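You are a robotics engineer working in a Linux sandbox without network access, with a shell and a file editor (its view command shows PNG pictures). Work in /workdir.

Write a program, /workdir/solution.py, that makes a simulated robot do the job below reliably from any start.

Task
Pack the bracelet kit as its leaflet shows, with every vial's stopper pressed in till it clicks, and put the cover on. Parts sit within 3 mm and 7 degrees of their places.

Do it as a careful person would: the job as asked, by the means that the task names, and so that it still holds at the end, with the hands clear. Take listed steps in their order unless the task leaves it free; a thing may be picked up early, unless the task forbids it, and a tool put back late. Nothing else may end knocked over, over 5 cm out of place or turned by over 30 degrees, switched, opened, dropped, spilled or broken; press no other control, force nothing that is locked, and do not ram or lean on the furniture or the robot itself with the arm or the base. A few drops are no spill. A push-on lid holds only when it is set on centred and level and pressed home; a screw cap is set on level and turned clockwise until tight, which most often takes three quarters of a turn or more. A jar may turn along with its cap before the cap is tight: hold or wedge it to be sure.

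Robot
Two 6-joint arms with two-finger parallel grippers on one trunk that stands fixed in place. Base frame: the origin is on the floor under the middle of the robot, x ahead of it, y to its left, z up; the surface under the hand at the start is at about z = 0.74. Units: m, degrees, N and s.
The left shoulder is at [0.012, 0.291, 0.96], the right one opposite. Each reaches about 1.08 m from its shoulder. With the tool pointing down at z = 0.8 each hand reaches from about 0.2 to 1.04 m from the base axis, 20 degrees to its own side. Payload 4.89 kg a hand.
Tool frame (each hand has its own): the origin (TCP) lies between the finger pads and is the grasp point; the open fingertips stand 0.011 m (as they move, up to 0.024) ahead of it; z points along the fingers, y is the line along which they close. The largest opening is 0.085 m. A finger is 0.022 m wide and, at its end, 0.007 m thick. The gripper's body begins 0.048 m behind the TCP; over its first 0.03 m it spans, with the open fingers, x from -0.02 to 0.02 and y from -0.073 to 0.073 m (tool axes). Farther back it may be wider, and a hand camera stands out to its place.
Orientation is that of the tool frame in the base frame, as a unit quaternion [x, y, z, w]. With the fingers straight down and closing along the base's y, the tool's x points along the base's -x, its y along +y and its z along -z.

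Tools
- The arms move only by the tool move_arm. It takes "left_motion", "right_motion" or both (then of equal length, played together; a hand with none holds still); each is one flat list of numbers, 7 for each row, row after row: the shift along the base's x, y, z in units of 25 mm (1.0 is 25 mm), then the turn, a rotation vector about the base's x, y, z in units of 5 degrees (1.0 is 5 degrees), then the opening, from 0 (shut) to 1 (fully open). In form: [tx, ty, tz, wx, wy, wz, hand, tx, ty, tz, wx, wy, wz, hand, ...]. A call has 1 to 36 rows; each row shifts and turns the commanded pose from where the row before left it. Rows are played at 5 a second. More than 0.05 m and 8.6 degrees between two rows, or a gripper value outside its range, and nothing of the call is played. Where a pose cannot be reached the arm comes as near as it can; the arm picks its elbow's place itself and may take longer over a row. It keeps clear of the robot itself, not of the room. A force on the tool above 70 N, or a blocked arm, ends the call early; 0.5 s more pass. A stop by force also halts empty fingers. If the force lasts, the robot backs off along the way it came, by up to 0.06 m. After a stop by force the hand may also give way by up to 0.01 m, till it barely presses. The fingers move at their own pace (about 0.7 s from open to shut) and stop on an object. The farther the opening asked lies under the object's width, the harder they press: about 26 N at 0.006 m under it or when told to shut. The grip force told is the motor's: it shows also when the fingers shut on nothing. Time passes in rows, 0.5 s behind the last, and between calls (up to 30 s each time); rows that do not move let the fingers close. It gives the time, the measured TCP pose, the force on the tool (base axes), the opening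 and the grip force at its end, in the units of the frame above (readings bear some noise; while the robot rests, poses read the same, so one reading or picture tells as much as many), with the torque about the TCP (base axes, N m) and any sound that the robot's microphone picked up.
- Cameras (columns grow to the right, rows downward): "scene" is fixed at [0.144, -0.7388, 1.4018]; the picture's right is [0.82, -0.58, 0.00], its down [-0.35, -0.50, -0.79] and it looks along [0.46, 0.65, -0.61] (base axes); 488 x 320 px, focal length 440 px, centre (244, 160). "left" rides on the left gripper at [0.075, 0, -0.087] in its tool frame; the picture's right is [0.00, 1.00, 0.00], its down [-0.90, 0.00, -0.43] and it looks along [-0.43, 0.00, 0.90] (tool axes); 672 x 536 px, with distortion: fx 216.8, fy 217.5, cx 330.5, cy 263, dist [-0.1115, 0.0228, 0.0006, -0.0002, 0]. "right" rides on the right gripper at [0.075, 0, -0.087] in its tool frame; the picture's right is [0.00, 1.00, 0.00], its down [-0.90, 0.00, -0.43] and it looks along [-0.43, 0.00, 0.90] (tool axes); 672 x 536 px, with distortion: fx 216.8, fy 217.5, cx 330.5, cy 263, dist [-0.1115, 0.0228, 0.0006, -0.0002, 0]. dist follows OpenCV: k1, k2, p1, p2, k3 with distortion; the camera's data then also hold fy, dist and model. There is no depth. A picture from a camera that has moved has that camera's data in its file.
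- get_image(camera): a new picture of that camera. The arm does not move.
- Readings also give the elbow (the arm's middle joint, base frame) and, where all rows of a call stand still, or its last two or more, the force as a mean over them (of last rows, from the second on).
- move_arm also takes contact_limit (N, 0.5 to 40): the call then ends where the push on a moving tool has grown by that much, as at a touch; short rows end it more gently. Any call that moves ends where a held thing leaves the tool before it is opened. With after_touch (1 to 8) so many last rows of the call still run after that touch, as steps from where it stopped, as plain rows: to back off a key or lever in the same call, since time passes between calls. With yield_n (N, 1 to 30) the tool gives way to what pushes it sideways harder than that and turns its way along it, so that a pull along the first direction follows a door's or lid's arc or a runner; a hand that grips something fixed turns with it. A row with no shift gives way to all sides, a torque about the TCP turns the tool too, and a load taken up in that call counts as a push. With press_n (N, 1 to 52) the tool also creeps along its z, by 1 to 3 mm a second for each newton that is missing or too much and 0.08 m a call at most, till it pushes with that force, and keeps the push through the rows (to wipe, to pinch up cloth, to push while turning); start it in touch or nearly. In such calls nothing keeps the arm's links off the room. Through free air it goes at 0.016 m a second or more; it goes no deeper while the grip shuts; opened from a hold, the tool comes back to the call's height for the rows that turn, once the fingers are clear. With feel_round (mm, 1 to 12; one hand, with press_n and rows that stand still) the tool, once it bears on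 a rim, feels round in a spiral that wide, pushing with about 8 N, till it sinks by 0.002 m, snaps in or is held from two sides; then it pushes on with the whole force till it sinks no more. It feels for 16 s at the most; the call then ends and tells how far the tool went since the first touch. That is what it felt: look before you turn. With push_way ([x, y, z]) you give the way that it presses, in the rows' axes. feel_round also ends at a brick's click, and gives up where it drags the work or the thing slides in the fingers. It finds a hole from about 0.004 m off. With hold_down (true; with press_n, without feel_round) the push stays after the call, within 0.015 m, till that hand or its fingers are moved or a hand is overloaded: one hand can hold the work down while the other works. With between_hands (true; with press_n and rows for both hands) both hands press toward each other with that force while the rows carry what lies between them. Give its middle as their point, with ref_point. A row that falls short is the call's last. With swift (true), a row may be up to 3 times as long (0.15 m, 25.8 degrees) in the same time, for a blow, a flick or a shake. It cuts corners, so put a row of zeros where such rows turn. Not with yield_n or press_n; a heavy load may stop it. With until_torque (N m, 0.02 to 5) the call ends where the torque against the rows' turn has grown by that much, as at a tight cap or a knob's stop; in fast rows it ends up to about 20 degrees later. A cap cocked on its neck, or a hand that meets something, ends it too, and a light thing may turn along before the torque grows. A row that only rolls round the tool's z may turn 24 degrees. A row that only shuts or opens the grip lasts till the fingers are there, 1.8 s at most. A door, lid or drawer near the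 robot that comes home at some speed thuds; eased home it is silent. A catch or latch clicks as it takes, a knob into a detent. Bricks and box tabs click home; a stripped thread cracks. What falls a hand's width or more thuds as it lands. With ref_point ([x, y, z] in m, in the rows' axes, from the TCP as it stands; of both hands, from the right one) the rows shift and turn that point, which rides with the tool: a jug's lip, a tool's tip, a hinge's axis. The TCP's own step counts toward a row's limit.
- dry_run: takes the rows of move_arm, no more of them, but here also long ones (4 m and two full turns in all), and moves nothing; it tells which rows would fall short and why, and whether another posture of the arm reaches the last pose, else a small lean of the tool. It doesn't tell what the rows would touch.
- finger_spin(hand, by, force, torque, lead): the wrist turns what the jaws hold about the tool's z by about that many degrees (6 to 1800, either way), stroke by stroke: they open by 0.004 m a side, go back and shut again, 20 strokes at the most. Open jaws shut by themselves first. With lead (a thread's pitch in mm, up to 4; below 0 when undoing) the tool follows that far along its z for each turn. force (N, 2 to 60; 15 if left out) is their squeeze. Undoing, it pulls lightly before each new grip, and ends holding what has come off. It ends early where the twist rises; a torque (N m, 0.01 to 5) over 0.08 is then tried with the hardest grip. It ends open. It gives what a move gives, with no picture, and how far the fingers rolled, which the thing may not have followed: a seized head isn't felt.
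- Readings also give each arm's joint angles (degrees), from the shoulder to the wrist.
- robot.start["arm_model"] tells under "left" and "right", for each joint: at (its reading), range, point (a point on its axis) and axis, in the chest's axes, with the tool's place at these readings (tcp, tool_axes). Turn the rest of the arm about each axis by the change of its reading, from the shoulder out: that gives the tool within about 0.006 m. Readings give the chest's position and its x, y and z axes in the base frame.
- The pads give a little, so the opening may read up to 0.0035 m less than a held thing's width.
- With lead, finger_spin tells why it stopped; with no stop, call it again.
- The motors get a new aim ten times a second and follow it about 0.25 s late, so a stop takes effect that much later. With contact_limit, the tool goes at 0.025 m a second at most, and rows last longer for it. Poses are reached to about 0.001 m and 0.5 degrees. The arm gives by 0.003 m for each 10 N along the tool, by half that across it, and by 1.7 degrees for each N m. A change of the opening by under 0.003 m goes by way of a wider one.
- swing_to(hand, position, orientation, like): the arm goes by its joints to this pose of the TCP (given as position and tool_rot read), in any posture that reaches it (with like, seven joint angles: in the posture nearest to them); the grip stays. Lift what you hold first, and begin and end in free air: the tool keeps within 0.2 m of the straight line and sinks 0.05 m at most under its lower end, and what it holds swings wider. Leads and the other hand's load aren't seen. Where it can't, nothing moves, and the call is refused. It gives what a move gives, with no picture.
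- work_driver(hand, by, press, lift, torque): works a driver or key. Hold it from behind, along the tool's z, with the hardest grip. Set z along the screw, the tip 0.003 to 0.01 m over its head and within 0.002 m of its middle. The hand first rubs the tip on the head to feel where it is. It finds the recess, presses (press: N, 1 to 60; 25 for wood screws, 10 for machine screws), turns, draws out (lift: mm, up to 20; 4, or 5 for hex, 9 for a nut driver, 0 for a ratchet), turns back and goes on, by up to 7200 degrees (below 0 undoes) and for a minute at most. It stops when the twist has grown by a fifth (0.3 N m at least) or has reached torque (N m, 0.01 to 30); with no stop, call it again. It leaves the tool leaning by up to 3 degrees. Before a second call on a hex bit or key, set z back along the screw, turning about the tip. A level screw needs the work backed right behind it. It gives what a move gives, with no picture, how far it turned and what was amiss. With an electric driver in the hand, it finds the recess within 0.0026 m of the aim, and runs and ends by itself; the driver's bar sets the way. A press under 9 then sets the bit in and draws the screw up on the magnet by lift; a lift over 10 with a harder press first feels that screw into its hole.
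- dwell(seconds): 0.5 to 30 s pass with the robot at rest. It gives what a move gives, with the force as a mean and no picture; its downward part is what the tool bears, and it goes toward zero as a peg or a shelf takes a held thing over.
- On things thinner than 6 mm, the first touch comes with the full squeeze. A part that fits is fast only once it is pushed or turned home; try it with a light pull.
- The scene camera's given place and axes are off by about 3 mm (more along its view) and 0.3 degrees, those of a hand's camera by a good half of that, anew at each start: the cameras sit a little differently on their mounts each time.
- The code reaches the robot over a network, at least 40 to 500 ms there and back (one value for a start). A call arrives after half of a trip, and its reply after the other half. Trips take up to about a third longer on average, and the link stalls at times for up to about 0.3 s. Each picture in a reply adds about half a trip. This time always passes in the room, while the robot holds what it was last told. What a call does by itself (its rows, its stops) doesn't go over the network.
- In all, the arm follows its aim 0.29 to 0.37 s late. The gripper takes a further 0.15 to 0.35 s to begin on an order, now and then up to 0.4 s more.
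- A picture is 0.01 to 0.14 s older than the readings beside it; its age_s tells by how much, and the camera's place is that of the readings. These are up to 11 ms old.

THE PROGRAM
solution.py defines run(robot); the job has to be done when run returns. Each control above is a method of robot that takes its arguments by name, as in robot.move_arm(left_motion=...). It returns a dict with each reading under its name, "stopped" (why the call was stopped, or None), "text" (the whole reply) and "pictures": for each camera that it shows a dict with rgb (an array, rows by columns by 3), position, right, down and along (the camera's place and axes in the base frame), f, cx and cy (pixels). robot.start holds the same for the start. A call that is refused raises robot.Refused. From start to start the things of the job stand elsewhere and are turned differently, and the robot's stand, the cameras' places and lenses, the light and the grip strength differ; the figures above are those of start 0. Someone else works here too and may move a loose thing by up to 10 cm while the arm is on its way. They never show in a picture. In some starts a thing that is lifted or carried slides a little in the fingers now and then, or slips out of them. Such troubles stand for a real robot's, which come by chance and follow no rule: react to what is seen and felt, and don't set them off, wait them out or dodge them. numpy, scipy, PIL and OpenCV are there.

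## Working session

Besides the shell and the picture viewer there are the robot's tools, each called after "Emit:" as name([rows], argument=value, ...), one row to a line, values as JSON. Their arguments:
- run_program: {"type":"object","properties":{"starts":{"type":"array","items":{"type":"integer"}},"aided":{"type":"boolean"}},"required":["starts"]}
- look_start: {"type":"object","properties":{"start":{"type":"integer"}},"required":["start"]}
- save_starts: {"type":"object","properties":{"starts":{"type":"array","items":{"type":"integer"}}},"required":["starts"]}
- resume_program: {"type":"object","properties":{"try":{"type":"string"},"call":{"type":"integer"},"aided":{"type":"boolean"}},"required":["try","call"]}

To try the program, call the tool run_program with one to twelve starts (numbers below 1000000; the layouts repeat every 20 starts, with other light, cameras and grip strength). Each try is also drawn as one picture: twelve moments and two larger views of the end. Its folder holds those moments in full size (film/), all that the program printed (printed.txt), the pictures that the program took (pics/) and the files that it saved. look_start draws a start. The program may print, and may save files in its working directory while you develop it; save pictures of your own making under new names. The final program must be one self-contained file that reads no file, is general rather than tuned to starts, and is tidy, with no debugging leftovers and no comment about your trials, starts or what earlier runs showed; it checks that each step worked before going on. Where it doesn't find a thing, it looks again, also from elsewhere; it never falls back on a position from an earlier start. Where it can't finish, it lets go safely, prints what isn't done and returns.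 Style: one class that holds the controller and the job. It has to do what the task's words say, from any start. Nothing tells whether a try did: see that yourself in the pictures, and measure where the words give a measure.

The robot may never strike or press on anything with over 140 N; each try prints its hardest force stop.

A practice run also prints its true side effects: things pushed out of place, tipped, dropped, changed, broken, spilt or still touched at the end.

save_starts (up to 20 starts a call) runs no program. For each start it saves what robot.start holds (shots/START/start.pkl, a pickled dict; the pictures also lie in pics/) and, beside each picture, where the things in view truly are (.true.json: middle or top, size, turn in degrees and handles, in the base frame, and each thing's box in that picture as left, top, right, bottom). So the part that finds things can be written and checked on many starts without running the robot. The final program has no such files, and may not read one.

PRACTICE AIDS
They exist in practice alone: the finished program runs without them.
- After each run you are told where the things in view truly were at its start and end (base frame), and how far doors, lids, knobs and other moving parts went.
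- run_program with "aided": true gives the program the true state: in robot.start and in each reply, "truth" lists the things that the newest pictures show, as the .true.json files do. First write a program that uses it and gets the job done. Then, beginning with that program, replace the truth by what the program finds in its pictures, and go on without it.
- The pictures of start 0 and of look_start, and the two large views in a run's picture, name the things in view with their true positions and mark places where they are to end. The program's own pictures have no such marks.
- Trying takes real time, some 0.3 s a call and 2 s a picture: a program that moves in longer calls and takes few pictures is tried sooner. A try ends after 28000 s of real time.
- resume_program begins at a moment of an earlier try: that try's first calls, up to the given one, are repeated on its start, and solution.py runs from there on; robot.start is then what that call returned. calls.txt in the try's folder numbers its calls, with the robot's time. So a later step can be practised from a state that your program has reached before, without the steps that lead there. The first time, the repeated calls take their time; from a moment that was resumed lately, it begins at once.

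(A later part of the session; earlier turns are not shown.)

```bash
cd /workdir; cat dev/vis.py
```

```text
from collections import Counter
from itertools import product
from types import SimpleNamespace

import cv2
import numpy as np
from scipy.ndimage import binary_fill_holes, gaussian_filter1d, maximum_filter
from scipy.optimize import least_squares, linear_sum_assignment
from scipy.spatial.transform import Rotation

MM = 0.001
UP = np.array([0.0, 0.0, 1.0])
FULL_OPENING = 0.085

# The tray, in its own frame: x runs toward the reel holes, y toward the leaflet's back row.
TRAY_HALF = np.array([111, 48]) * MM
BLOCK_HALF = np.array([106, 43]) * MM
TRAY_TOP = 20 * MM
BACK_ROW = ("red", "orange", "yellow", "green")
FRONT_ROW = ("teal", "blue", "purple", "pink")
REELS = ("white", "black")
HOLES = {name: np.array([x, y]) * MM
         for row, y in ((BACK_ROW + ("black",), 21), (FRONT_ROW + ("white",), -21))
         for name, x in zip(row, (-85, -47, -9, 29, 72))}
RING_RADIUS = {name: (20.8 if name in REELS else 15.8) * MM for name in HOLES}
RING_COLOUR = dict(red=(200, 60, 50), orange=(240, 135, 55), yellow=(235, 200, 65),
                   green=(70, 130, 60), black=(50, 48, 45), teal=(70, 150, 140),
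                   blue=(70, 100, 165), purple=(125, 85, 150), pink=(235, 155, 165),
                   white=(235, 235, 228))
WOOD_COLOUR = (195, 155, 110)
BEAD_HUE = dict(red=(0.68, 0.44), orange=(0.40, 0.70), yellow=(0.13, 0.80), green=(-0.30, 0.17),
                teal=(-0.42, -0.24), blue=(-0.18, -0.42), purple=(0.21, -0.29), pink=(0.31, 0.09))
BEAD_LEVEL = 36 * MM
VIAL_BORE = 8.8 * MM
COVER_HALF = np.array([109.8, 46.8]) * MM
COVER_TOP = 64 * MM
KNOB_RADIUS, KNOB_TOP = 11 * MM, 86 * MM
HOLE_FLOOR, PLATE_TOP = 5 * MM, 4 * MM
TABLE = 0.74
TRAVEL = 0.90
HANDS = ("left", "right")
PARK = {"left": (0.45, 0.52), "right": (0.45, -0.52)}
REACH = 0.88
WORK_AREA = ((0.55, 0.0), (0.25, 0.35))
WORK_HALF, LEAFLET_LEAN = np.array([0.2, 0.27]), 0.55
SPARE_AREA = ((-0.03, 0.0), (0.12, 0.27))
CAMERA_BEHIND = 0.075
CAMERA_BOX = np.array([(0.03, -0.045, -0.11), (0.11, 0.045, -0.06)])
WRIST_BOXES = np.array([[(-0.04, -0.045, -0.19), (0.04, 0.045, -0.075)], [(-0.06, -0.07, -0.31), (0.06, 0.07, -0.19)]])
FINGER_HALF = 11 * MM
PITCH_RANGE = np.radians([-66, 28.5])

# The round parts: radius, height, the radius of what marks their top, how much of them sinks
# into the part below, and how far down from the top the fingers take them.
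KINDS = {kind: SimpleNamespace(**dict(zip(("radius", "height", "mark", "plug", "grip"), np.multiply(mm, MM))))
         for kind, mm in dict(vial=(11, 46, 11, 0, 16), stopper=(11, 17, 11, 7, 8), white=(16, 30, 16, 0, 11),
                              black=(16, 30, 16, 0, 11), tin=(15, 17, 12, 0, 11)).items()}

# Each kind's profile from the middle of its foot to the middle of its top: the radius and the
# height (mm) of each corner, and the paint of the stretch that leads to it.
PAINTS = ("beads", "pale", "dark", "metal", "lid")
PROFILES = dict(
    vial=((11, 0, "beads"), (11, 36, "beads"), (11, 46, "pale"), (8.8, 46, "pale"), (0, 46, "beads")),
    stopper=((8.25, 0, "pale"), (8.25, 7, "pale"), (11, 7, "pale"), (11, 17, "pale"), (0, 17, "pale")),
    tin=((15, 0, "metal"), (15, 17, "metal"), (12, 17, "metal"), (0, 17, "lid")),
    **{kind: ((16, 0, paint), (16, 2, paint), (14.5, 2, paint), (14.5, 28, paint), (16, 28, paint),
              (16, 30, paint), (0, 30, paint)) for kind, paint in zip(REELS, ("pale", "dark"))})

# How well a profile must fit the pictures for the part to count as found.
LEAST_FIT = dict(vial=0.08, stopper=0.15, white=0.15, black=0.1, tin=0.09)

# The leaflet's steps before the cover: which kind of part goes to which hole.
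STEPS = ([(kind, colour) for kind in ("vial", "stopper") for colour in BACK_ROW + FRONT_ROW]
         + [("white", "white"), ("black", "black"), ("tin", "black")])


def turn2(angle):
    c, s = np.cos(angle), np.sin(angle)
    return np.array([[c, -s], [s, c]])


def at_height(xy, z):
    xy = np.asarray(xy, float)
    return np.concatenate([xy, np.full(xy.shape[:-1] + (1,), z)], -1)


def to_base(pose, xy):
    """Points of a flat frame (x, y, angle) in the base frame."""
    return pose[:2] + np.asarray(xy) @ turn2(pose[2]).T


def covers(pose, half, xy):
    return (np.abs((xy - pose[:2]) @ turn2(pose[2])) < half).all(-1)


def unit(vectors):
    return vectors / (np.linalg.norm(vectors, axis=-1, keepdims=True) + 1e-12)


def ramp(values, zero, one):
    return np.clip((values - zero) / (one - zero), 0, 1)


def spokes(n):
    a = np.linspace(0, 2 * np.pi, n, endpoint=False)
    return np.stack([np.cos(a), np.sin(a), 0 * a], -1)


def fingertips(opening):
    """How far the fingertips stand ahead of the TCP."""
    return 0.024 - 0.013 * (opening / FULL_OPENING) ** 3


def hand_boxes(opening):
    """Boxes (low and high corner, tool frame) that enclose the gripper at this opening."""
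    g, tip = opening / 2, fingertips(opening)
    boxes = [((-0.038, -0.042, -0.075), (0.038, 0.042, -0.066)),
             ((-0.021, -0.04, -0.075), (0.021, 0.04, -0.048))]
    for side in (-1, 1):
        for x, across, (z0, z1) in (
                (0.011, (g, g + 0.0075), (tip - 0.038, tip)),
                (0.011, (g + 0.005, g + 0.013), (tip - 0.038, tip - 0.006)),
                (0.014, (g + 0.004, g + 0.028), (tip - 0.055, tip - 0.036)),
                (0.019, (g / 2 + 0.004, g / 2 + 0.042), (-0.06, tip - 0.05)),
                (0.019, (0.03, g / 4 + 0.064), (-0.08, -0.046))):
            y0, y1 = sorted(side * y for y in across)
            boxes.append(((-x, y0, z0), (x, y1, z1)))
    return np.array(boxes)


def corners(low, high):
    """Points spread over a box."""
    return low + np.stack(np.meshgrid(*[np.linspace(0, 1, 4)] * 3), -1).reshape(-1, 3) * (high - low)


def cylinder(xy, radius, foot, top):
    return np.concatenate([at_height(xy, z) + radius * spokes(16) for z in (foot, top)])


def make_view(picture, tcp, tool, opening):
    """A picture with its lens, its reported place, and a mask of what the gripper leaves free."""
    u, _, vt = np.linalg.svd(np.array([picture["right"], picture["down"], picture["along"]]))
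    view = SimpleNamespace(
        rgb=np.asarray(picture["rgb"], np.float32), gain=np.ones(3),
        reported=(np.array(picture["position"], float), u @ vt),
        focal=np.array([picture["f"], picture.get("fy", picture["f"])], float),
        centre=np.array([picture["cx"], picture["cy"]], float),
        dist=np.array(picture.get("dist", np.zeros(5)), float))
    view.origin, view.axes = view.reported
    view.free = np.pad(np.ones(np.subtract(view.rgb.shape[:2], 4), np.uint8), 2)
    return masked(view, [tcp + tool.apply(corners(*box)) for box in hand_boxes(opening)])


def masked(view, solids):
    """The view without what these convex solids, each given by points, hide."""
    blocked = np.zeros_like(view.free)
    for points in solids:
        pixels = np.int32(np.clip(project(view, points), -3000, 3000).round())
        cv2.fillConvexPoly(blocked, cv2.convexHull(pixels), 1)
    return SimpleNamespace(**{**vars(view), "free": view.free & ~cv2.dilate(blocked, None)})


def remounted(view, mount):
    """The view with its camera shifted and turned by mount (in the camera's axes)."""
    origin, axes = view.reported
    return SimpleNamespace(**{**vars(view), "origin": origin + mount[:3] @ axes,
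                              "axes": Rotation.from_rotvec(mount[3:]).as_matrix().T @ axes})


def project(view, points):
    c = (points - view.origin) @ view.axes.T
    x, y = (c[..., i] / np.maximum(c[..., 2], 1e-3) for i in (0, 1))
    k1, k2, p1, p2, k3 = view.dist
    r2 = x * x + y * y
    g = 1 + r2 * (k1 + r2 * (k2 + r2 * k3))
    bent = np.stack([x * g + 2 * p1 * x * y + p2 * (r2 + 2 * x * x),
                     y * g + p1 * (r2 + 2 * y * y) + 2 * p2 * x * y], -1)
    return np.clip(view.centre + view.focal * bent, -1e4, 1e4)


def rays(view, pixels):
    (fx, fy), (cx, cy) = view.focal, view.centre
    flat = cv2.undistortPointsIter(np.asarray(pixels, float).reshape(-1, 1, 2),
                                   np.array([[fx, 0, cx], [0, fy, cy], [0, 0, 1]]),
                                   view.dist, None, None, (3, 30, 1e-8))
    return at_height(flat.reshape(-1, 2), 1.0)


def on_plane(view, directions, z):
    """Where rays (in the camera's axes) meet the level plane at z."""
    d = directions @ view.axes
    return view.origin + d * ((z - view.origin[2]) / d[:, 2])[:, None]


def sample(view, points):
    """Colours at a 2-D array of points, and whether each is in plain view."""
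    uv = project(view, points).astype(np.float32)
    return (cv2.remap(view.rgb, uv, None, cv2.INTER_LINEAR, borderMode=cv2.BORDER_REPLICATE),
            cv2.remap(view.free, uv, None, cv2.INTER_NEAREST) > 0)


def level_grid(middle, half, step):
    x, y = (np.arange(-round(h / step), round(h / step) + 1) * step for h in half)
    return np.asarray(middle)[:2] + np.stack(np.meshgrid(x, y, indexing="ij"), -1)


def tone(rgb):
    """Log colour, in which a shadow only adds a constant."""
    return np.log(np.asarray(rgb, np.float32) + 12)


def hue(rgb):
    """Two colour coordinates that do not change with brightness."""
    return tone(rgb) @ np.array([[0.707, 0.408], [-0.707, 0.408], [0, -0.816]], np.float32)


def any_change(rgb):
    """A feature that falls along each line wherever the colour changes."""
    slope = np.gradient(gaussian_filter1d(rgb, 2, axis=1), axis=1)
    return -np.cumsum(np.linalg.norm(slope, axis=-1), axis=1) / 200


def find_edges(view, points, normals, reach, feature):
    """Along each normal, the steepest fall of the feature: its ray, offset and strength."""
    step = 0.15 * MM
    s = np.arange(-round(reach / step) - 6, round(reach / step) + 7) * step
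    line = points[:, None] + normals[:, None] * s[:, None]
    rgb, seen = sample(view, line)
    fall = -gaussian_filter1d(feature(rgb), 2.5, axis=1, order=1)[:, 6:-6] * MM / step
    best = fall.argmax(1)
    rows = np.arange(len(points))
    good = seen[:, 3:-3].all(1) & (best > 0) & (best < fall.shape[1] - 1)
    strength = np.where(good, fall[rows, best], 0)
    return rays(view, project(view, line[rows, best + 6])), s[best + 6], strength


def tray_pattern(angle, step):
    """The tray's top as seen from above, and its outline."""
    xy = level_grid((0, 0), (0.114, 0.114), step / 2) @ turn2(angle)
    rgb = np.full(xy.shape[:2] + (3,), WOOD_COLOUR, np.float32)
    for name, hole in HOLES.items():
        r = np.linalg.norm(xy - hole, axis=-1)
        rgb[r < RING_RADIUS[name]] = RING_COLOUR[name]
        rgb[r < RING_RADIUS[name] - 3.5 * MM] = np.multiply(WOOD_COLOUR, 0.55)
    inside = (np.abs(xy) < BLOCK_HALF - 2 * MM).all(-1)
    return cv2.GaussianBlur(rgb, (0, 0), 2)[::2, ::2], inside[::2, ::2]


def spot_tray(view, middle, half):
    """The best match of the tray's pattern in a region: its pose and its score (up to 1)."""
    def features(rgb):
        return np.dstack([hue(rgb), 0.35 * tone(rgb).mean(-1)])

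    step = 2.5 * MM
    grid = level_grid(middle, np.add(half, 0.114), step)
    rgb, seen = sample(view, at_height(grid, TABLE + TRAY_TOP))
    image = features(rgb)
    image = (image - cv2.GaussianBlur(image, (0, 0), 4)) * seen[..., None]
    power = (image ** 2).sum(-1)
    best = (None, 0.0)
    for angle in np.radians(np.arange(-180, 180, 3)):
        rgb, inside = tray_pattern(angle, step)
        pattern = features(rgb)
        pattern = (pattern - cv2.GaussianBlur(pattern, (0, 0), 4)) * inside[..., None]
        match = cv2.matchTemplate(image, pattern / np.linalg.norm(pattern), cv2.TM_CCORR)
        energy = cv2.matchTemplate(power, np.float32(inside), cv2.TM_CCORR)
        score = match / np.sqrt(np.maximum(energy, 0) + 2)
        i, j = np.unravel_index(score.argmax(), score.shape)
        if score[i, j] > best[1]:
            best = (np.array([*grid[i + len(inside) // 2, j + len(inside) // 2], angle]), score[i, j])
    return best


def ring_edges(view, pose, reach):
    """Rays to the outer edges of the coloured rings, with each ray's hole and ring radius."""
    out = spokes(40)
    found = []
    for name, hole in HOLES.items():
        contrast = np.subtract(RING_COLOUR[name], WOOD_COLOUR, dtype=float)
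        weights = contrast / (contrast @ contrast)
        points = at_height(to_base(pose, hole), TABLE + TRAY_TOP) + out * RING_RADIUS[name]
        directions, _, strength = find_edges(view, points, out, reach, lambda c: c @ weights)
        good = strength > 0.1
        found.append(np.c_[directions, np.tile([*hole, RING_RADIUS[name]], (len(out), 1))][good])
    return np.concatenate(found)


def ring_misfit(view, pose, edges):
    points = on_plane(view, edges[:, :3], TABLE + TRAY_TOP)[:, :2]
    return (np.linalg.norm(points - to_base(pose, edges[:, 3:5]), axis=1) - edges[:, 5]) / MM


def robust_fit(misfit, start, scale=0.25):
    """Least squares that disregards stray edges; misfits are in millimetres."""
    return least_squares(misfit, start, loss="cauchy", f_scale=scale, x_scale=MM, max_nfev=40)


def fit_tray(view, pose, reaches=(4, 2, 1)):
    """The tray's pose refined from a guess, and how many ring edges agree with it."""
    for reach in reaches:
        edges = ring_edges(view, pose, reach * MM)
        if len(edges) < 20:
            return pose, 0
        fit = robust_fit(lambda p: ring_misfit(view, p, edges), pose, reach / 4)
        pose = fit.x
    return pose, int((np.abs(fit.fun) < 0.4).sum())


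def top_feature(kind, rgb):
    """A picture in which the top of a pale part, or the tin's red, stands out as brighter."""
    if kind == "tin":
        return tone(rgb[..., 0]) - tone(rgb[..., 1])
    return tone(rgb.min(-1))


def top_scores(kind, rgb, step):
    """How much each place of a picture rectified at a part's height looks like its top."""
    radius = KINDS[kind].mark
    offsets = level_grid((0, 0), (radius + 4 * MM,) * 2, step)
    r = np.linalg.norm(offsets, axis=-1) + 1e-9
    nx, ny = offsets[..., 0] / r, offsets[..., 1] / r

    def mean_over(image, area, weight=1.0):
        return cv2.filter2D(image, -1, np.float32(area / area.sum() * weight))

    def band(at):
        return np.exp(-0.5 * ((r - at) / (0.8 * MM)) ** 2)

    # The black reel's glossy top may look darker or paler than what is round it.
    image = tone(rgb) if kind == "black" else top_feature(kind, rgb)[..., None]
    image = cv2.GaussianBlur(image, (0, 0), 0.7).reshape(image.shape)
    gx, gy = (g * np.float32(MM / step) for g in np.gradient(image, axis=(0, 1)))
    size = np.sqrt((gx * gx + gy * gy).mean(-1)) + 0.04
    rough = 0.8 * np.maximum(mean_over(1 - 0.04 / size, r < radius - 3.5 * MM) - 0.2, 0)
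    if kind == "black":
        power = (size - 0.04) ** 2 + 0.02 ** 2
        return (mean_over((gx * gx - gy * gy).mean(-1) / power, band(radius), nx * nx - ny * ny)
                + mean_over((2 * gx * gy).mean(-1) / power, band(radius), 2 * nx * ny) - rough)

    def falling(at):
        return -(mean_over(gx[..., 0] / size, band(at), nx) + mean_over(gy[..., 0] / size, band(at), ny))

    if kind == "vial":
        ring = 1.3 * np.minimum(falling(radius + 0.5 * MM), 0.1 - falling(radius - 2.8 * MM))
        glare = 0.55 * falling(radius + 0.5 * MM) * (cv2.blur(rgb.min(-1), (5, 5)) > 170)
        return np.maximum(ring, glare)
    return falling(radius) - rough


def make_part(kind, middle, axis, score=0.0, colour=None):
    """A round part by its middle, and its axis from foot to top."""
    return SimpleNamespace(kind=kind, colour=colour, xy=middle[:2], z=middle[2], axis=axis, score=score)


def same_part(one, other):
    return one.kind == other.kind and np.linalg.norm(one.xy - other.xy) < 5 * MM


def find_parts(views, middle, half, kinds=tuple(KINDS), step=1.25 * MM):
    """Places where the top of a part shows at its height in the views that see it, best first."""
    grid = level_grid(middle, half, step)
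    found = []
    for kind in kinds:
        z = TABLE + KINDS[kind].height
        disc = np.linalg.norm(level_grid((0, 0), (KINDS[kind].mark + MM,) * 2, step), axis=-1)
        disc = np.uint8(disc <= KINDS[kind].mark + MM)
        total, weight = np.zeros((2,) + grid.shape[:2])
        for view in views:
            rgb, seen = sample(view, at_height(grid, z))
            whole = cv2.erode(np.uint8(seen), disc) > 0
            slant = np.linalg.norm(grid - view.origin[:2], axis=-1) / (view.origin[2] - z)
            w = whole / (1 + slant ** 2) ** 2
            total += w * top_scores(kind, rgb, step)
            weight += w
        score = total / (weight + 0.1)
        peaks = (score == maximum_filter(score, int(0.02 / step))) & (score > 0.25)
        found += [make_part(kind, at_height(grid[i, j], (TABLE + z) / 2), UP, score[i, j])
                  for i, j in np.argwhere(peaks)]
    kept = []
    for part in sorted(found, key=lambda p: -p.score):
        if all(np.linalg.norm(part.xy - other.xy) > 0.018 for other in kept):
            kept.append(part)
            if part.kind in REELS:
                part.kind = reel_colour(views, part.xy)
    return kept


def bead_hue(views, xy):
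    """The colour of a vial's beads, seen through its mouth in the views with the least glare."""
    disc = level_grid((0, 0), (7 * MM, 7 * MM), MM).reshape(-1, 2)
    beads = xy + disc[np.linalg.norm(disc, axis=1) < 7.2 * MM]
    level, top = TABLE + BEAD_LEVEL, TABLE + KINDS["vial"].height
    hues = []
    for view in views:
        mouth = beads + (view.origin[:2] - beads) * (top - level) / (view.origin[2] - level)
        rgb, seen = sample(view, at_height(beads, level)[None])
        seen = seen[0] & (np.linalg.norm(mouth - xy, axis=1) < 6.8 * MM)
        if seen.sum() > 15:
            hues.append(hue(np.median(rgb[0][seen], 0) / view.gain))
    hues.sort(key=lambda h: -np.linalg.norm(h))
    return np.median(hues[:(len(hues) + 1) // 2], 0) if hues else np.zeros(2)


def hue_misfit(seen, colour):
    """How unlike the beads of that colour a hue is; under 3 for a match."""
    ratio = (complex(*seen) + 1e-6) / complex(*BEAD_HUE[colour])
    return np.hypot(np.angle(ratio, deg=True) / 7, np.log(abs(ratio)) / 0.4)


def reel_colour(views, xy):
    """Black or white, by how bright the reel's top and wound side look."""
    brightness = []
    for view in views:
        toward = view.origin[:2] - xy
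        points = [at_height(level_grid(xy, (8 * MM, 8 * MM), 2 * MM), TABLE + KINDS["white"].height)]
        if np.linalg.norm(toward) > 0.3 * (view.origin[2] - TABLE):
            side = xy + 15 * MM * toward / np.linalg.norm(toward)
            points.append(np.array([[at_height(side, TABLE + h * MM) for h in range(8, 24)]]))
        for rgb, seen in (sample(view, p) for p in points):
            if seen.all():
                brightness.append(tone(np.median(rgb / view.gain)))
    return "white" if brightness and np.mean(brightness) > tone(90) else "black"


def colour_gain(views, pose):
    """A camera's brightness and colour cast, from the wood along the tray's middle."""
    line = at_height(to_base(pose, np.linspace((-0.09, 0), (0.04, 0), 30)), TABLE + TRAY_TOP)
    samples = [sample(view, line[None]) for view in views]
    return np.median(np.concatenate([rgb[seen] for rgb, seen in samples]), 0) / WOOD_COLOUR


def fit_top(view, kind, xy, z, reaches=(2.5, 1.2)):
    """The middle of a part's top, refined from a guess, and the share of its outline seen."""
    out = spokes(48)
    feature = {"black": any_change, "tin": lambda rgb: (rgb[..., 0] - rgb[..., 1]) / 100}.get(
        kind, lambda rgb: rgb.min(-1) / 200)
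    circles = [(KINDS[kind].mark, 1)] + [(VIAL_BORE, -1)] * (kind == "vial")
    xy = np.asarray(xy, float)
    for reach in reaches:
        edges = []
        for index, (radius, way) in enumerate(circles):
            directions, _, strength = find_edges(view, at_height(xy, z) + out * radius, way * out,
                                                 reach * MM, feature)
            edges += [(*point[:2], index, spoke) for spoke, point in enumerate(on_plane(view, directions, z))
                      if strength[spoke] > 0.012]
        if len(edges) < 8:
            return xy, 0.0
        edges, radii = np.array(edges), np.array(circles)[:, 0]

        def misfit(p):
            off = np.linalg.norm(edges[:, :2] - p[:2], axis=1) - p[2:][edges[:, 2].astype(int)]
            return np.r_[off, p[2:] - radii] / MM

        fit = robust_fit(misfit, np.r_[xy, radii], reach / 6)
        xy, agreeing = fit.x[:2], np.abs(fit.fun[:len(edges)]) < 0.35
    return xy, len(set(edges[agreeing, 3])) / len(out)


def fit_mount(views, pose):
    """The camera's mounting error and the tray's pose that make several views agree."""
    mount = np.zeros(6)
    poses = [fit_tray(view, pose, reaches=(5, 2.5))[0] for view in views]
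    for reach in (1.5, 1):
        edges = [ring_edges(remounted(v, mount), p, reach * MM) for v, p in zip(views, poses)]

        def misfit(x):
            return np.concatenate([ring_misfit(remounted(v, x[3:]), x[:3], e)
                                   for v, e in zip(views, edges)] + [x[3:6] / 0.003, x[6:] / 0.005])

        fit = robust_fit(misfit, robust_fit(misfit, np.r_[pose, mount], 1.0).x, 0.4)
        pose, mount, poses = fit.x[:3], fit.x[3:], [fit.x[:3]] * len(views)
    return pose, mount, np.median(np.abs(fit.fun))


def tealness(rgb):
    """About 1 on the cover, in light or shade, and about 0 elsewhere."""
    red, green, blue = np.moveaxis(rgb, -1, 0)
    return (np.minimum(green, 1.15 * blue) - red) / (green + red + 20) / 0.35


def spot_cover(view, middle, half):
    """The best match of the cover's top in a region: its pose and its score (up to 1)."""
    step = 3 * MM
    grid = level_grid(middle, np.add(half, 0.135), step)
    rgb, seen = sample(view, at_height(grid, TABLE + COVER_TOP))
    image = np.float32((np.clip(tealness(rgb) * 2.5 - 0.5, 0, 1) * 2 - 1) * seen)
    best = (None, 0.0)
    for angle in np.radians(np.arange(0, 180, 4)):
        xy = level_grid((0, 0), (0.135, 0.135), step) @ turn2(angle)
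        inside = (np.abs(xy) < COVER_HALF).all(-1)
        around = (np.abs(xy) < COVER_HALF + 0.015).all(-1) & ~inside
        pattern = np.float32(0.7 * inside / inside.sum() - 0.3 * around / around.sum())
        score = cv2.matchTemplate(image, pattern, cv2.TM_CCORR)
        i, j = np.unravel_index(score.argmax(), score.shape)
        if score[i, j] > best[1]:
            best = (np.array([*grid[i + len(xy) // 2, j + len(xy) // 2], angle]), score[i, j])
    return best


def square_cover(view, pose, top):
    """A rough pose of the cover, shifted and turned to where opposite edges of its top both show."""
    step, reach = 0.5 * MM, 24
    xy = level_grid((0, 0), COVER_HALF + reach * step, step)
    best = (-1.0, pose)
    for angle in pose[2] + np.radians(np.arange(-4, 4.1, 0.5)):
        rgb, seen = sample(view, at_height(to_base(np.r_[pose[:2], angle], xy), top))
        image = cv2.GaussianBlur(tone(rgb), (0, 0), 1)
        total, shift = 0.0, np.zeros(2)
        for axis in (0, 1):
            slope = np.minimum(np.linalg.norm(np.gradient(image, axis=axis), axis=-1), 0.04) * seen
            profile = np.moveaxis(slope, axis, 0)[:, reach:-reach].mean(1)
            both = gaussian_filter1d(profile[:2 * reach + 1] + profile[-2 * reach - 1:], 1)
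            total, shift[axis] = total + both.max(), (both.argmax() - reach) * step
        if total > best[0]:
            best = (total, np.r_[to_base(np.r_[pose[:2], angle], shift), angle])
    return best[1]


def fit_cover(view, pose, top):
    """The cover's pose refined on the edges of its top, and the share of each that agrees."""
    pose = square_cover(view, pose, top)
    for reach in (2.5, 1.3):
        sides = []
        for axis, sign in ((0, 1), (0, -1), (1, 1), (1, -1)):
            xy = np.zeros((40, 2))
            xy[:, axis] = sign * COVER_HALF[axis]
            xy[:, 1 - axis] = np.linspace(-0.95, 0.95, 40) * COVER_HALF[1 - axis]
            out = np.tile(at_height(sign * turn2(pose[2])[:, axis], 0), (40, 1))
            directions, _, strength = find_edges(view, at_height(to_base(pose, xy), top), out,
                                                 reach * MM, any_change)
            sides.append((axis, sign, on_plane(view, directions, top)[strength > 0.012, :2]))

        def misfits(p):
            return [(sign * ((points - p[:2]) @ turn2(p[2]))[:, axis] - COVER_HALF[axis]) / MM
                    for axis, sign, points in sides]

        pose = robust_fit(lambda p: np.concatenate(misfits(p) + [(p - pose) * 10]), pose, reach / 4).x
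    return pose, np.array([(np.abs(m) < 0.8).sum() / 40 for m in misfits(pose)])
```

```bash
cd /workdir; cat dev/stray.py dev/grip.py
```

```text
def paint_maps(view, colour):
    """How well each pixel matches each of PAINTS, with beads of that colour."""
    rgb = view.rgb / view.gain
    hues = hue(rgb) @ (1, 1j)

    def like(name):
        ratio = hues / complex(*BEAD_HUE[name])
        return ramp(np.abs(np.angle(ratio, deg=True)), 22, 11) * ramp(np.abs(ratio), 0.35, 0.6)

    def above_surroundings(channel):
        return tone(channel) - tone(cv2.medianBlur(np.uint8(np.clip(channel, 0, 255)), 71))

    grey = ramp(np.abs(hues), 0.3, 0.18)
    pale = grey * ramp(above_surroundings(rgb.min(-1)), 0.03, 0.25)
    dark = grey * ramp(above_surroundings(rgb.max(-1)), -0.15, -0.5)
    metal = np.maximum(pale, 0.7 * ramp(np.abs(hues - 0.06j), 0.12, 0.08))
    return np.float32([like(colour or "red"), pale, dark, metal, like("red")])


def edge_map(view):
    """The direction across the edge at each pixel as a doubled angle, near 1 long on an edge's crest."""
    gy, gx = np.gradient(cv2.GaussianBlur(np.sqrt(view.rgb), (0, 0), 0.5), axis=(0, 1))
    doubled = ((gx + 1j * gy) ** 2).mean(-1)
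    doubled /= maximum_filter(np.abs(doubled), 3) + 0.25 ** 2
    return cv2.GaussianBlur(np.float32(np.dstack([doubled.real, doubled.imag])), (0, 0), 0.5)


def evidence(views, colour):
    return [(view, paint_maps(view, colour), edge_map(view)) for view in views]


def profile(kind):
    """The corners of a kind's profile: radius, and height over the part's middle."""
    return np.array([(0, 0)] + [row[:2] for row in PROFILES[kind]]) * MM - (0, KINDS[kind].height / 2)


def depth_below(kind, axes):
    """How far a part with its axis that way reaches below its middle."""
    radius, height = profile(kind).T
    upward = axes[..., 2:]
    return (radius * np.sqrt(np.maximum(1 - upward ** 2, 0)) - height * upward).max(-1)


def shape_points(kind):
    """Points on a part whose axis is z, for a camera that lies toward x.

    Rows of the skin hold place, normal, area and paint; rows of the edges hold place,
    direction, length and the two normals that meet there."""
    def spun(point, out):
        return point[0] * np.asarray(out) + point[1] * UP

    skin, edges, corner = [], [], profile(kind)
    steps = np.diff(corner, axis=0)
    normals, lengths = unit(steps[:, ::-1] * (1, -1)), np.linalg.norm(steps, axis=1)
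    for i, (_, _, paint) in enumerate(PROFILES[kind]):
        count = int(lengths[i] / (7 * MM)) + 1
        for point in corner[i] + steps[i] * (np.arange(count)[:, None] + 0.5) / count:
            skin += [(*spun(point, out), *spun(normals[i], out), point[0] * lengths[i] / count,
                      PAINTS.index(paint)) for out in spokes(9) if out[0] > 0 or normals[i, 1]]
            edges += [(*spun(point, (0, side, 0)), *UP, lengths[i] / count, 1, side, 0, -1, side, 0)
                      for side in (-1, 1) if normals[i, 0]]
        if i and normals[i - 1] @ steps[i] <= 0 and lengths[i - 1] + lengths[i] > 5 * MM:
            edges += [(*spun(corner[i], out), *np.cross(UP, out), corner[i, 0] * np.pi / 7,
                       *spun(normals[i - 1], out), *spun(normals[i], out)) for out in spokes(14)]
    return np.array(skin), np.array(edges)


def hides(kind, places, ray):
    """Whether a part lies before each of the places on it, as seen along each ray (part's axes)."""
    radius, height = profile(kind)[1:-1].T[..., None, None]
    run = (height - places[:, 2]) / (ray[:, 2:] + 1e-9)
    off = np.hypot(places[:, 0] + run * ray[:, :1], places[:, 1])
    return ((run > MM) & (off < radius - 0.5 * MM)).any(0)


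def in_outline(kind, places, ray):
    """Whether each ray's places show within the outline of the part (part's axes)."""
    corner, inside = profile(kind), False
    lengthwise = places[..., 2] * ray[:, :1] - places[..., 0] * ray[:, 2:]
    for (radius, foot), (same, top) in zip(corner, corner[1:]):
        if radius == same:
            bulge = np.sqrt(np.maximum(radius ** 2 - places[..., 1] ** 2, 0)) * np.abs(ray[:, 2:])
            inside |= ((np.abs(places[..., 1]) < radius) & (foot * ray[:, :1] - bulge < lengthwise)
                       & (lengthwise < top * ray[:, :1] + bulge))
    return inside


def pose_scores(looks, kind, middles, axes):
    """How well a part at each of these poses fits the paints and the edges in the pictures."""
    skin, edges = shape_points(kind)
    body = PAINTS.index(PROFILES[kind][1][2])
    total, weight = np.zeros((2, len(middles)))
    for view, paints, slopes in looks:
        toward = unit(view.origin - middles)
        side = unit(toward - (toward * axes).sum(-1, keepdims=True) * axes)
        frames = np.stack([side, np.cross(axes, side), axes], 1)
        ray = (frames @ toward[..., None])[..., 0]

        def pixels(places):
            return np.float32(project(view, middles[:, None] + places @ frames))

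        def at(image, uv):
            return cv2.remap(image, uv, None, cv2.INTER_LINEAR)

        def mean(values, weights):
            return (values * weights).sum(1) / (weights.sum(1) + 1e-15)

        uv = pixels(skin[:, :3])
        area = np.maximum(ray @ skin[:, 3:6].T, 0) ** 2 * skin[:, 6] * ~hides(kind, skin[:, :3], ray)
        free, lit = at(view.free, uv), (1 + frames[..., 2] @ skin[:, 3:6].T) ** 2
        painted = mean(sum(at(paints[int(i)], uv) * (skin[:, 7] == i) for i in set(skin[:, 7])), area * free * lit)
        uv = pixels(edges[:, :3])
        along = (pixels(edges[:, :3] + MM * edges[:, 3:6]) - uv) @ (1, 1j)
        aligned = -(at(slopes, uv) @ (1, 1j) * np.exp(-2j * np.angle(along))).real
        first, second = ray @ edges[:, 7:10].T, ray @ edges[:, 10:13].T
        length = (np.abs(along) * edges[:, 6] * at(view.free, uv) * ~hides(kind, edges[:, :3], ray)
                  * ((first > 0) | (second > 0)))
        halo = edges[:, :3] + 2.5 * MM * unit(np.abs(second)[..., None] * edges[:, 7:10]
                                              + np.abs(first)[..., None] * edges[:, 10:13])
        outer = (first * second < 0) & ~in_outline(kind, halo, ray)
        outlined = np.maximum(mean(aligned, length * np.where(outer, 1, 0.35)), 0)
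        spilling = mean(at(paints[body], pixels(halo)), length * outer)
        w = ramp(mean(free, area), 0.5, 1) * toward[:, 2] ** 2
        total, weight = total + w * painted ** 2 * outlined * (1 - 0.7 * spilling), weight + w
    return total / (weight + 0.2)


def past_posts(view, middle, posts):
    """The view without the posts that stand between the camera and a place."""
    return masked(view, [cylinder(post[:2], post[2], middle[2] - 0.015, post[3])
                         for post in within(posts, middle[:2], 0.06)
                         if post[3] > middle[2] + 8 * MM and np.linalg.norm(post[:2] - middle[:2]) > post[2]
                         and (view.origin[:2] - post[:2]) @ (middle[:2] - post[:2]) < 0])


def fit_part(looks, kind, middle, support, posts):
    """The resting pose near a place that fits best, be it upright, lying or upside down."""
    looks = [(past_posts(view, middle, posts), *maps) for view, *maps in looks]
    return max((search_pose(looks, kind, middle, support, upward) for upward in (1, 0, -1)[:3 - (kind in REELS)]),
               key=lambda part: part.score)


def search_pose(looks, kind, middle, support, upward):
    """A narrowing random search, beginning with axes that point up (1), level (0) or down (-1)."""
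    rng, count = np.random.default_rng(0), 150 if upward else 900
    middles = middle + rng.normal(0, 5 * MM, (count, 3))
    axes = unit(rng.normal(size=(count, 3)) + 2 * upward * UP)
    for step in range(9):
        settled = (rng.random(len(axes)) < 0.5)[:, None]
        axes = unit(axes * np.where(settled, UP if upward else 1 - UP, 1))
        if kind == "stopper" and not upward:
            axes = unit(axes + 0.4 * settled * UP)
        low, high = support(middles[:, :2]) + depth_below(kind, axes)
        middles[:, 2] = np.clip(middles[:, 2], low, high)
        scores = (pose_scores(looks, kind, middles, axes) * (1 + 0.04 * settled[:, 0])
                  * (low <= high) * (np.round(0.65 * axes[:, 2]) == upward))
        best = np.argsort(-scores)[:max(count // 30 >> step // 2, 3)]
        part = make_part(kind, middles[best[0]], axes[best[0]], scores[best[0]])
        parents = np.resize(best, count // 4 + 30)
        size = 0.7 ** step * (np.arange(len(parents)) >= len(best))[:, None]
        middles = middles[parents] + rng.normal(0, 3.5 * MM, (len(parents), 3)) * size
        axes = unit(axes[parents] + rng.normal(0, 0.25, (len(parents), 3)) * size)
    return part


def blob_scores(looks, kind, points):
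    """How much of a patch of the part's paint and size shows at each of a 2-D array of points."""
    body = PAINTS.index(PROFILES[kind][1][2])
    total, weight = np.zeros((2,) + points.shape[:2])
    for view, paints, _ in looks:
        size = view.focal[0] * KINDS[kind].radius / (view.origin[2] - TABLE)
        image = paints[body:body + 1 + (kind == "tin")].max(0)
        blobs = cv2.GaussianBlur(image, (0, 0), 0.5 * size) - 0.7 * cv2.GaussianBlur(image, (0, 0), 2 * size)
        match, seen = sample(SimpleNamespace(**{**vars(view), "rgb": blobs}), points)
        w = seen * unit(view.origin - points)[..., 2] ** 2
        total, weight = total + w * match, weight + w
    return total / (weight + 0.2)


def find_strays(looks, earlier, kind, grid, support, posts):
    """Places on a grid where a part in any pose shows that the earlier looks lack, best first."""
    low, high = support(grid)
    levels = np.linspace(low + 9 * MM, high + 20 * MM, 6, axis=-1)
    places = np.concatenate([np.repeat(grid[:, :, None], 6, 2), levels[..., None]], -1)
    now, before = (blob_scores(l, kind, places.reshape(len(grid), -1, 3)) for l in (looks, earlier))
    score = (now - np.maximum(before, 0)).reshape(levels.shape) * (low <= high)[..., None]
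    peaks = (score == maximum_filter(score, (7, 7, 11))) & (score > 0.04)
    found = []
    for place in places[peaks][np.argsort(-score[peaks])[:16]]:
        near = np.argsort([np.linalg.norm(look[0].origin - place) for look in looks])[:5]
        part = fit_part([looks[i] for i in near], kind, place, support, posts)
        part.score -= pose_scores(earlier, kind, at_height(part.xy, part.z)[None], part.axis[None])[0]
        found.append(part)
    return sorted(found, key=lambda part: -part.score)


def fit_fallen_cover(views, guess):
    """The cover however it lies near a level guess: its knob's foot, its turn and the fit (up to 1)."""
    walls = corners(np.r_[-COVER_HALF, -COVER_TOP], np.r_[COVER_HALF, 0])
    walls = walls[(np.abs(walls[:, :2]) > 0.9 * COVER_HALF).any(1)]
    knob = cylinder((0, 0), 8 * MM, 4 * MM, KNOB_TOP - COVER_TOP - 3 * MM)[::2]
    outlines = []
    for view in views:
        teal = tealness(view.rgb) > 0.35
        whole = binary_fill_holes(teal)
        maps = cv2.GaussianBlur(np.float32(np.dstack([whole, whole & ~teal])), (0, 0), 1.5)
        outlines.append(SimpleNamespace(**{**vars(view), "rgb": maps}))
    rng = np.random.default_rng(0)
    spread = np.array([0.02, 0.02, 0.025, 0.3, 0.15, 0.12])
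    poses = np.r_[guess[:2], TABLE + COVER_TOP + 0.03, 0, 0, guess[2]] + rng.normal(size=(3000, 6)) * spread
    for step in range(25):
        axes = Rotation.from_euler("xyz", poses[:, 3:]).as_matrix().transpose(0, 2, 1)
        scores = 0
        for channel, (points, share) in enumerate(((walls, 0.7), (knob, 0.3))):
            samples = [sample(outline, poses[:, None, :3] + points @ axes) for outline in outlines]
            scores += share * (sum((maps[..., channel] * seen).sum(1) for maps, seen in samples)
                               / (sum(seen.sum(1) for _, seen in samples) + 1))
        best = poses[np.argsort(-scores)[:30]]
        poses = np.r_[best, np.resize(best, (600, 6)) + rng.normal(size=(600, 6)) * spread * 0.5 * 0.87 ** step]
    return best[0, :3], Rotation.from_euler("xyz", best[0, 3:]), scores.max()


def pose_at(xy, z, yaw, pitch=0.0):
    """A pose of the TCP: its place, its heading, and how far the fingers lean toward that."""
    return np.array([xy[0], xy[1], z, yaw, pitch])


def raised(pose, z):
    """The pose straight over this one, at z or higher."""
    return pose_at(pose, max(pose[2], z), *pose[3:])


def heading(yaw):
    return np.array([np.cos(yaw), np.sin(yaw)])


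def bearing(way):
    return np.arctan2(way[1], way[0])


def wrapped(angle):
    return (angle + np.pi) % (2 * np.pi) - np.pi


def orientation(pose):
    return Rotation.from_euler("yz", [np.pi - pose[4], pose[3]])


def pose_of(position, tool):
    _, across, along = tool.as_matrix().T
    yaw = np.arctan2(-across[0], across[1])
    return np.r_[position, yaw, np.arctan2(along[:2] @ heading(yaw), -along[2])]


def side_view(pitch):
    """Takes tool axes to the way along the heading, and the height."""
    c, s = np.cos(pitch), np.sin(pitch)
    return np.array([(-c, -s), (0, 0), (s, -c)])


def block_posts(pose, half, top):
    """A block as upright posts (x, y, radius, top)."""
    x, y = (np.linspace(3.5 * MM - h, h - 3.5 * MM, int(h / (2.5 * MM))) for h in half)
    xy = to_base(pose, np.stack(np.meshgrid(x, y), -1).reshape(-1, 2))
    return np.c_[xy, np.full((len(xy), 2), (4 * MM, top))]


def part_post(part):
    kind = KINDS[part.kind]
    return (*part.xy, kind.radius + 0.35 * kind.height * np.linalg.norm(part.axis[:2]),
            part.z + depth_below(part.kind, -part.axis))


def within(posts, xy, distance):
    return posts[np.linalg.norm(posts[:, :2] - xy, axis=1) < distance]


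def clearance(pose, opening, posts):
    """The least level gap between the hand at this pose and the posts that reach up to it."""
    along, across = ((posts[:, :2] - pose[:2]) @ turn2(pose[3])).T
    tops, gap = posts[:, 3] + 2 * MM - pose[2], 1.0
    for low, high in (*hand_boxes(opening), CAMERA_BOX, *WRIST_BOXES):
        outline = np.array([low, (low[0], 0, high[2]), high, (high[0], 0, low[2])]) @ side_view(pose[4])
        lowest = outline[:, 1].argmin()
        tall = tops > outline[lowest, 1]
        if tall.any():
            back, front = np.sort([np.interp(tops[tall], *outline[[lowest, i % 4]].T[::-1])
                                   for i in (lowest - 1, lowest + 1)], axis=0)
            outside = np.hypot(along[tall] - np.clip(along[tall], back, front),
                               across[tall] - np.clip(across[tall], low[1], high[1]))
            gap = min(gap, (outside - posts[tall, 2]).min())
    return gap


def tip_depth(width, pitch):
    """How far the lower corner of the fingertips lies under the TCP."""
    return fingertips(width) * np.cos(pitch) + FINGER_HALF * abs(np.sin(pitch))


def make_hold(part, middle, axis, width):
    """How a part sits in a hand: its middle and axis in the tool frame, and the width gripped."""
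    return SimpleNamespace(kind=part.kind, colour=part.colour, middle=middle, axis=axis, width=width)


def ways_down(hold):
    """The ways to set a held part on the table, best first: cost, pitch and the TCP's height.

    Upright is best, then lying (from where it can be stood up), then upside down."""
    upright = np.arctan2(-hold.axis[0], -hold.axis[2])
    ways = [(1, 0.0)] if abs(hold.axis[1]) > 0.7 else [
        (abs(quarters) % (2 if hold.kind in REELS else 4), upright + quarters * np.pi / 2)
        for quarters in range(-2, 3)]
    found = []
    for turns_left, pitch in ways:
        if PITCH_RANGE[0] <= pitch <= PITCH_RANGE[1]:
            up = side_view(pitch)[:, 1]
            resting = TABLE + depth_below(hold.kind, UP * (hold.axis @ up)) - hold.middle @ up
            fall = max(TABLE + 2 * MM + tip_depth(hold.width, pitch) - resting, 0)
            if fall <= 6 * MM * (turns_left == 1):
                found.append((30 * turns_left + fall / MM, pitch, resting + fall))
    return sorted(found)


def grasps(part):
    """The ways to take a part as it lies, best first: the TCP's pose, the part's span and the hold."""
    kind, options = KINDS[part.kind], []
    for yaw, pitch in product(wrapped(bearing(part.axis) + np.radians(np.arange(0, 360, 15))),
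                              np.radians([0, 14, 28, -14, -28])):
        tool = orientation(pose_at(part.xy, 0, yaw, pitch)).as_matrix()
        lying = part.axis @ tool
        span = kind.height * abs(lying[1]) + 2 * kind.radius * np.hypot(lying[0], lying[2])
        if abs(lying[1]) > 0.8:
            axis, width = np.sign(lying * (0, 1, 0)), kind.height
            touched = UP * np.arange(-0.6 * kind.radius, 0.6 * kind.radius, MM)[:, None]
        else:
            axis, width = unit(lying * (1, 0, 1)), 2 * kind.radius
            touched = axis * np.arange(kind.plug - kind.height / 2, kind.height / 2, MM)[:, None]
        askew = np.arccos(min(axis @ lying, 1))
        for shift, depth in product(np.arange(-15, 16, 2.5) * MM, np.arange(-14, 15, 2) * MM):
            hold = make_hold(part, np.array([shift, 0, fingertips(width) - depth]), axis, width)
            position = at_height(part.xy, part.z) - tool @ hold.middle
            x, _, z = (hold.middle + touched).T
            firm = (ramp(np.abs(x), FINGER_HALF, 7 * MM) * ramp(fingertips(width) - z, 0, 5 * MM)).sum()
            if firm > 1 and position[2] - tip_depth(width, pitch) > TABLE + 1.5 * MM:
                for cost, _, set_down_z in ways_down(hold)[:1]:
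                    cost += (abs(pitch) + 0.3 * abs(yaw) + 20 * askew + 80 * abs(shift)
                             - 50 * (set_down_z - TABLE) - min(firm, 12))
                    options.append((cost, np.r_[position, yaw, pitch], span, hold))
    return [option[1:] for option in sorted(options, key=lambda option: option[0])]
```

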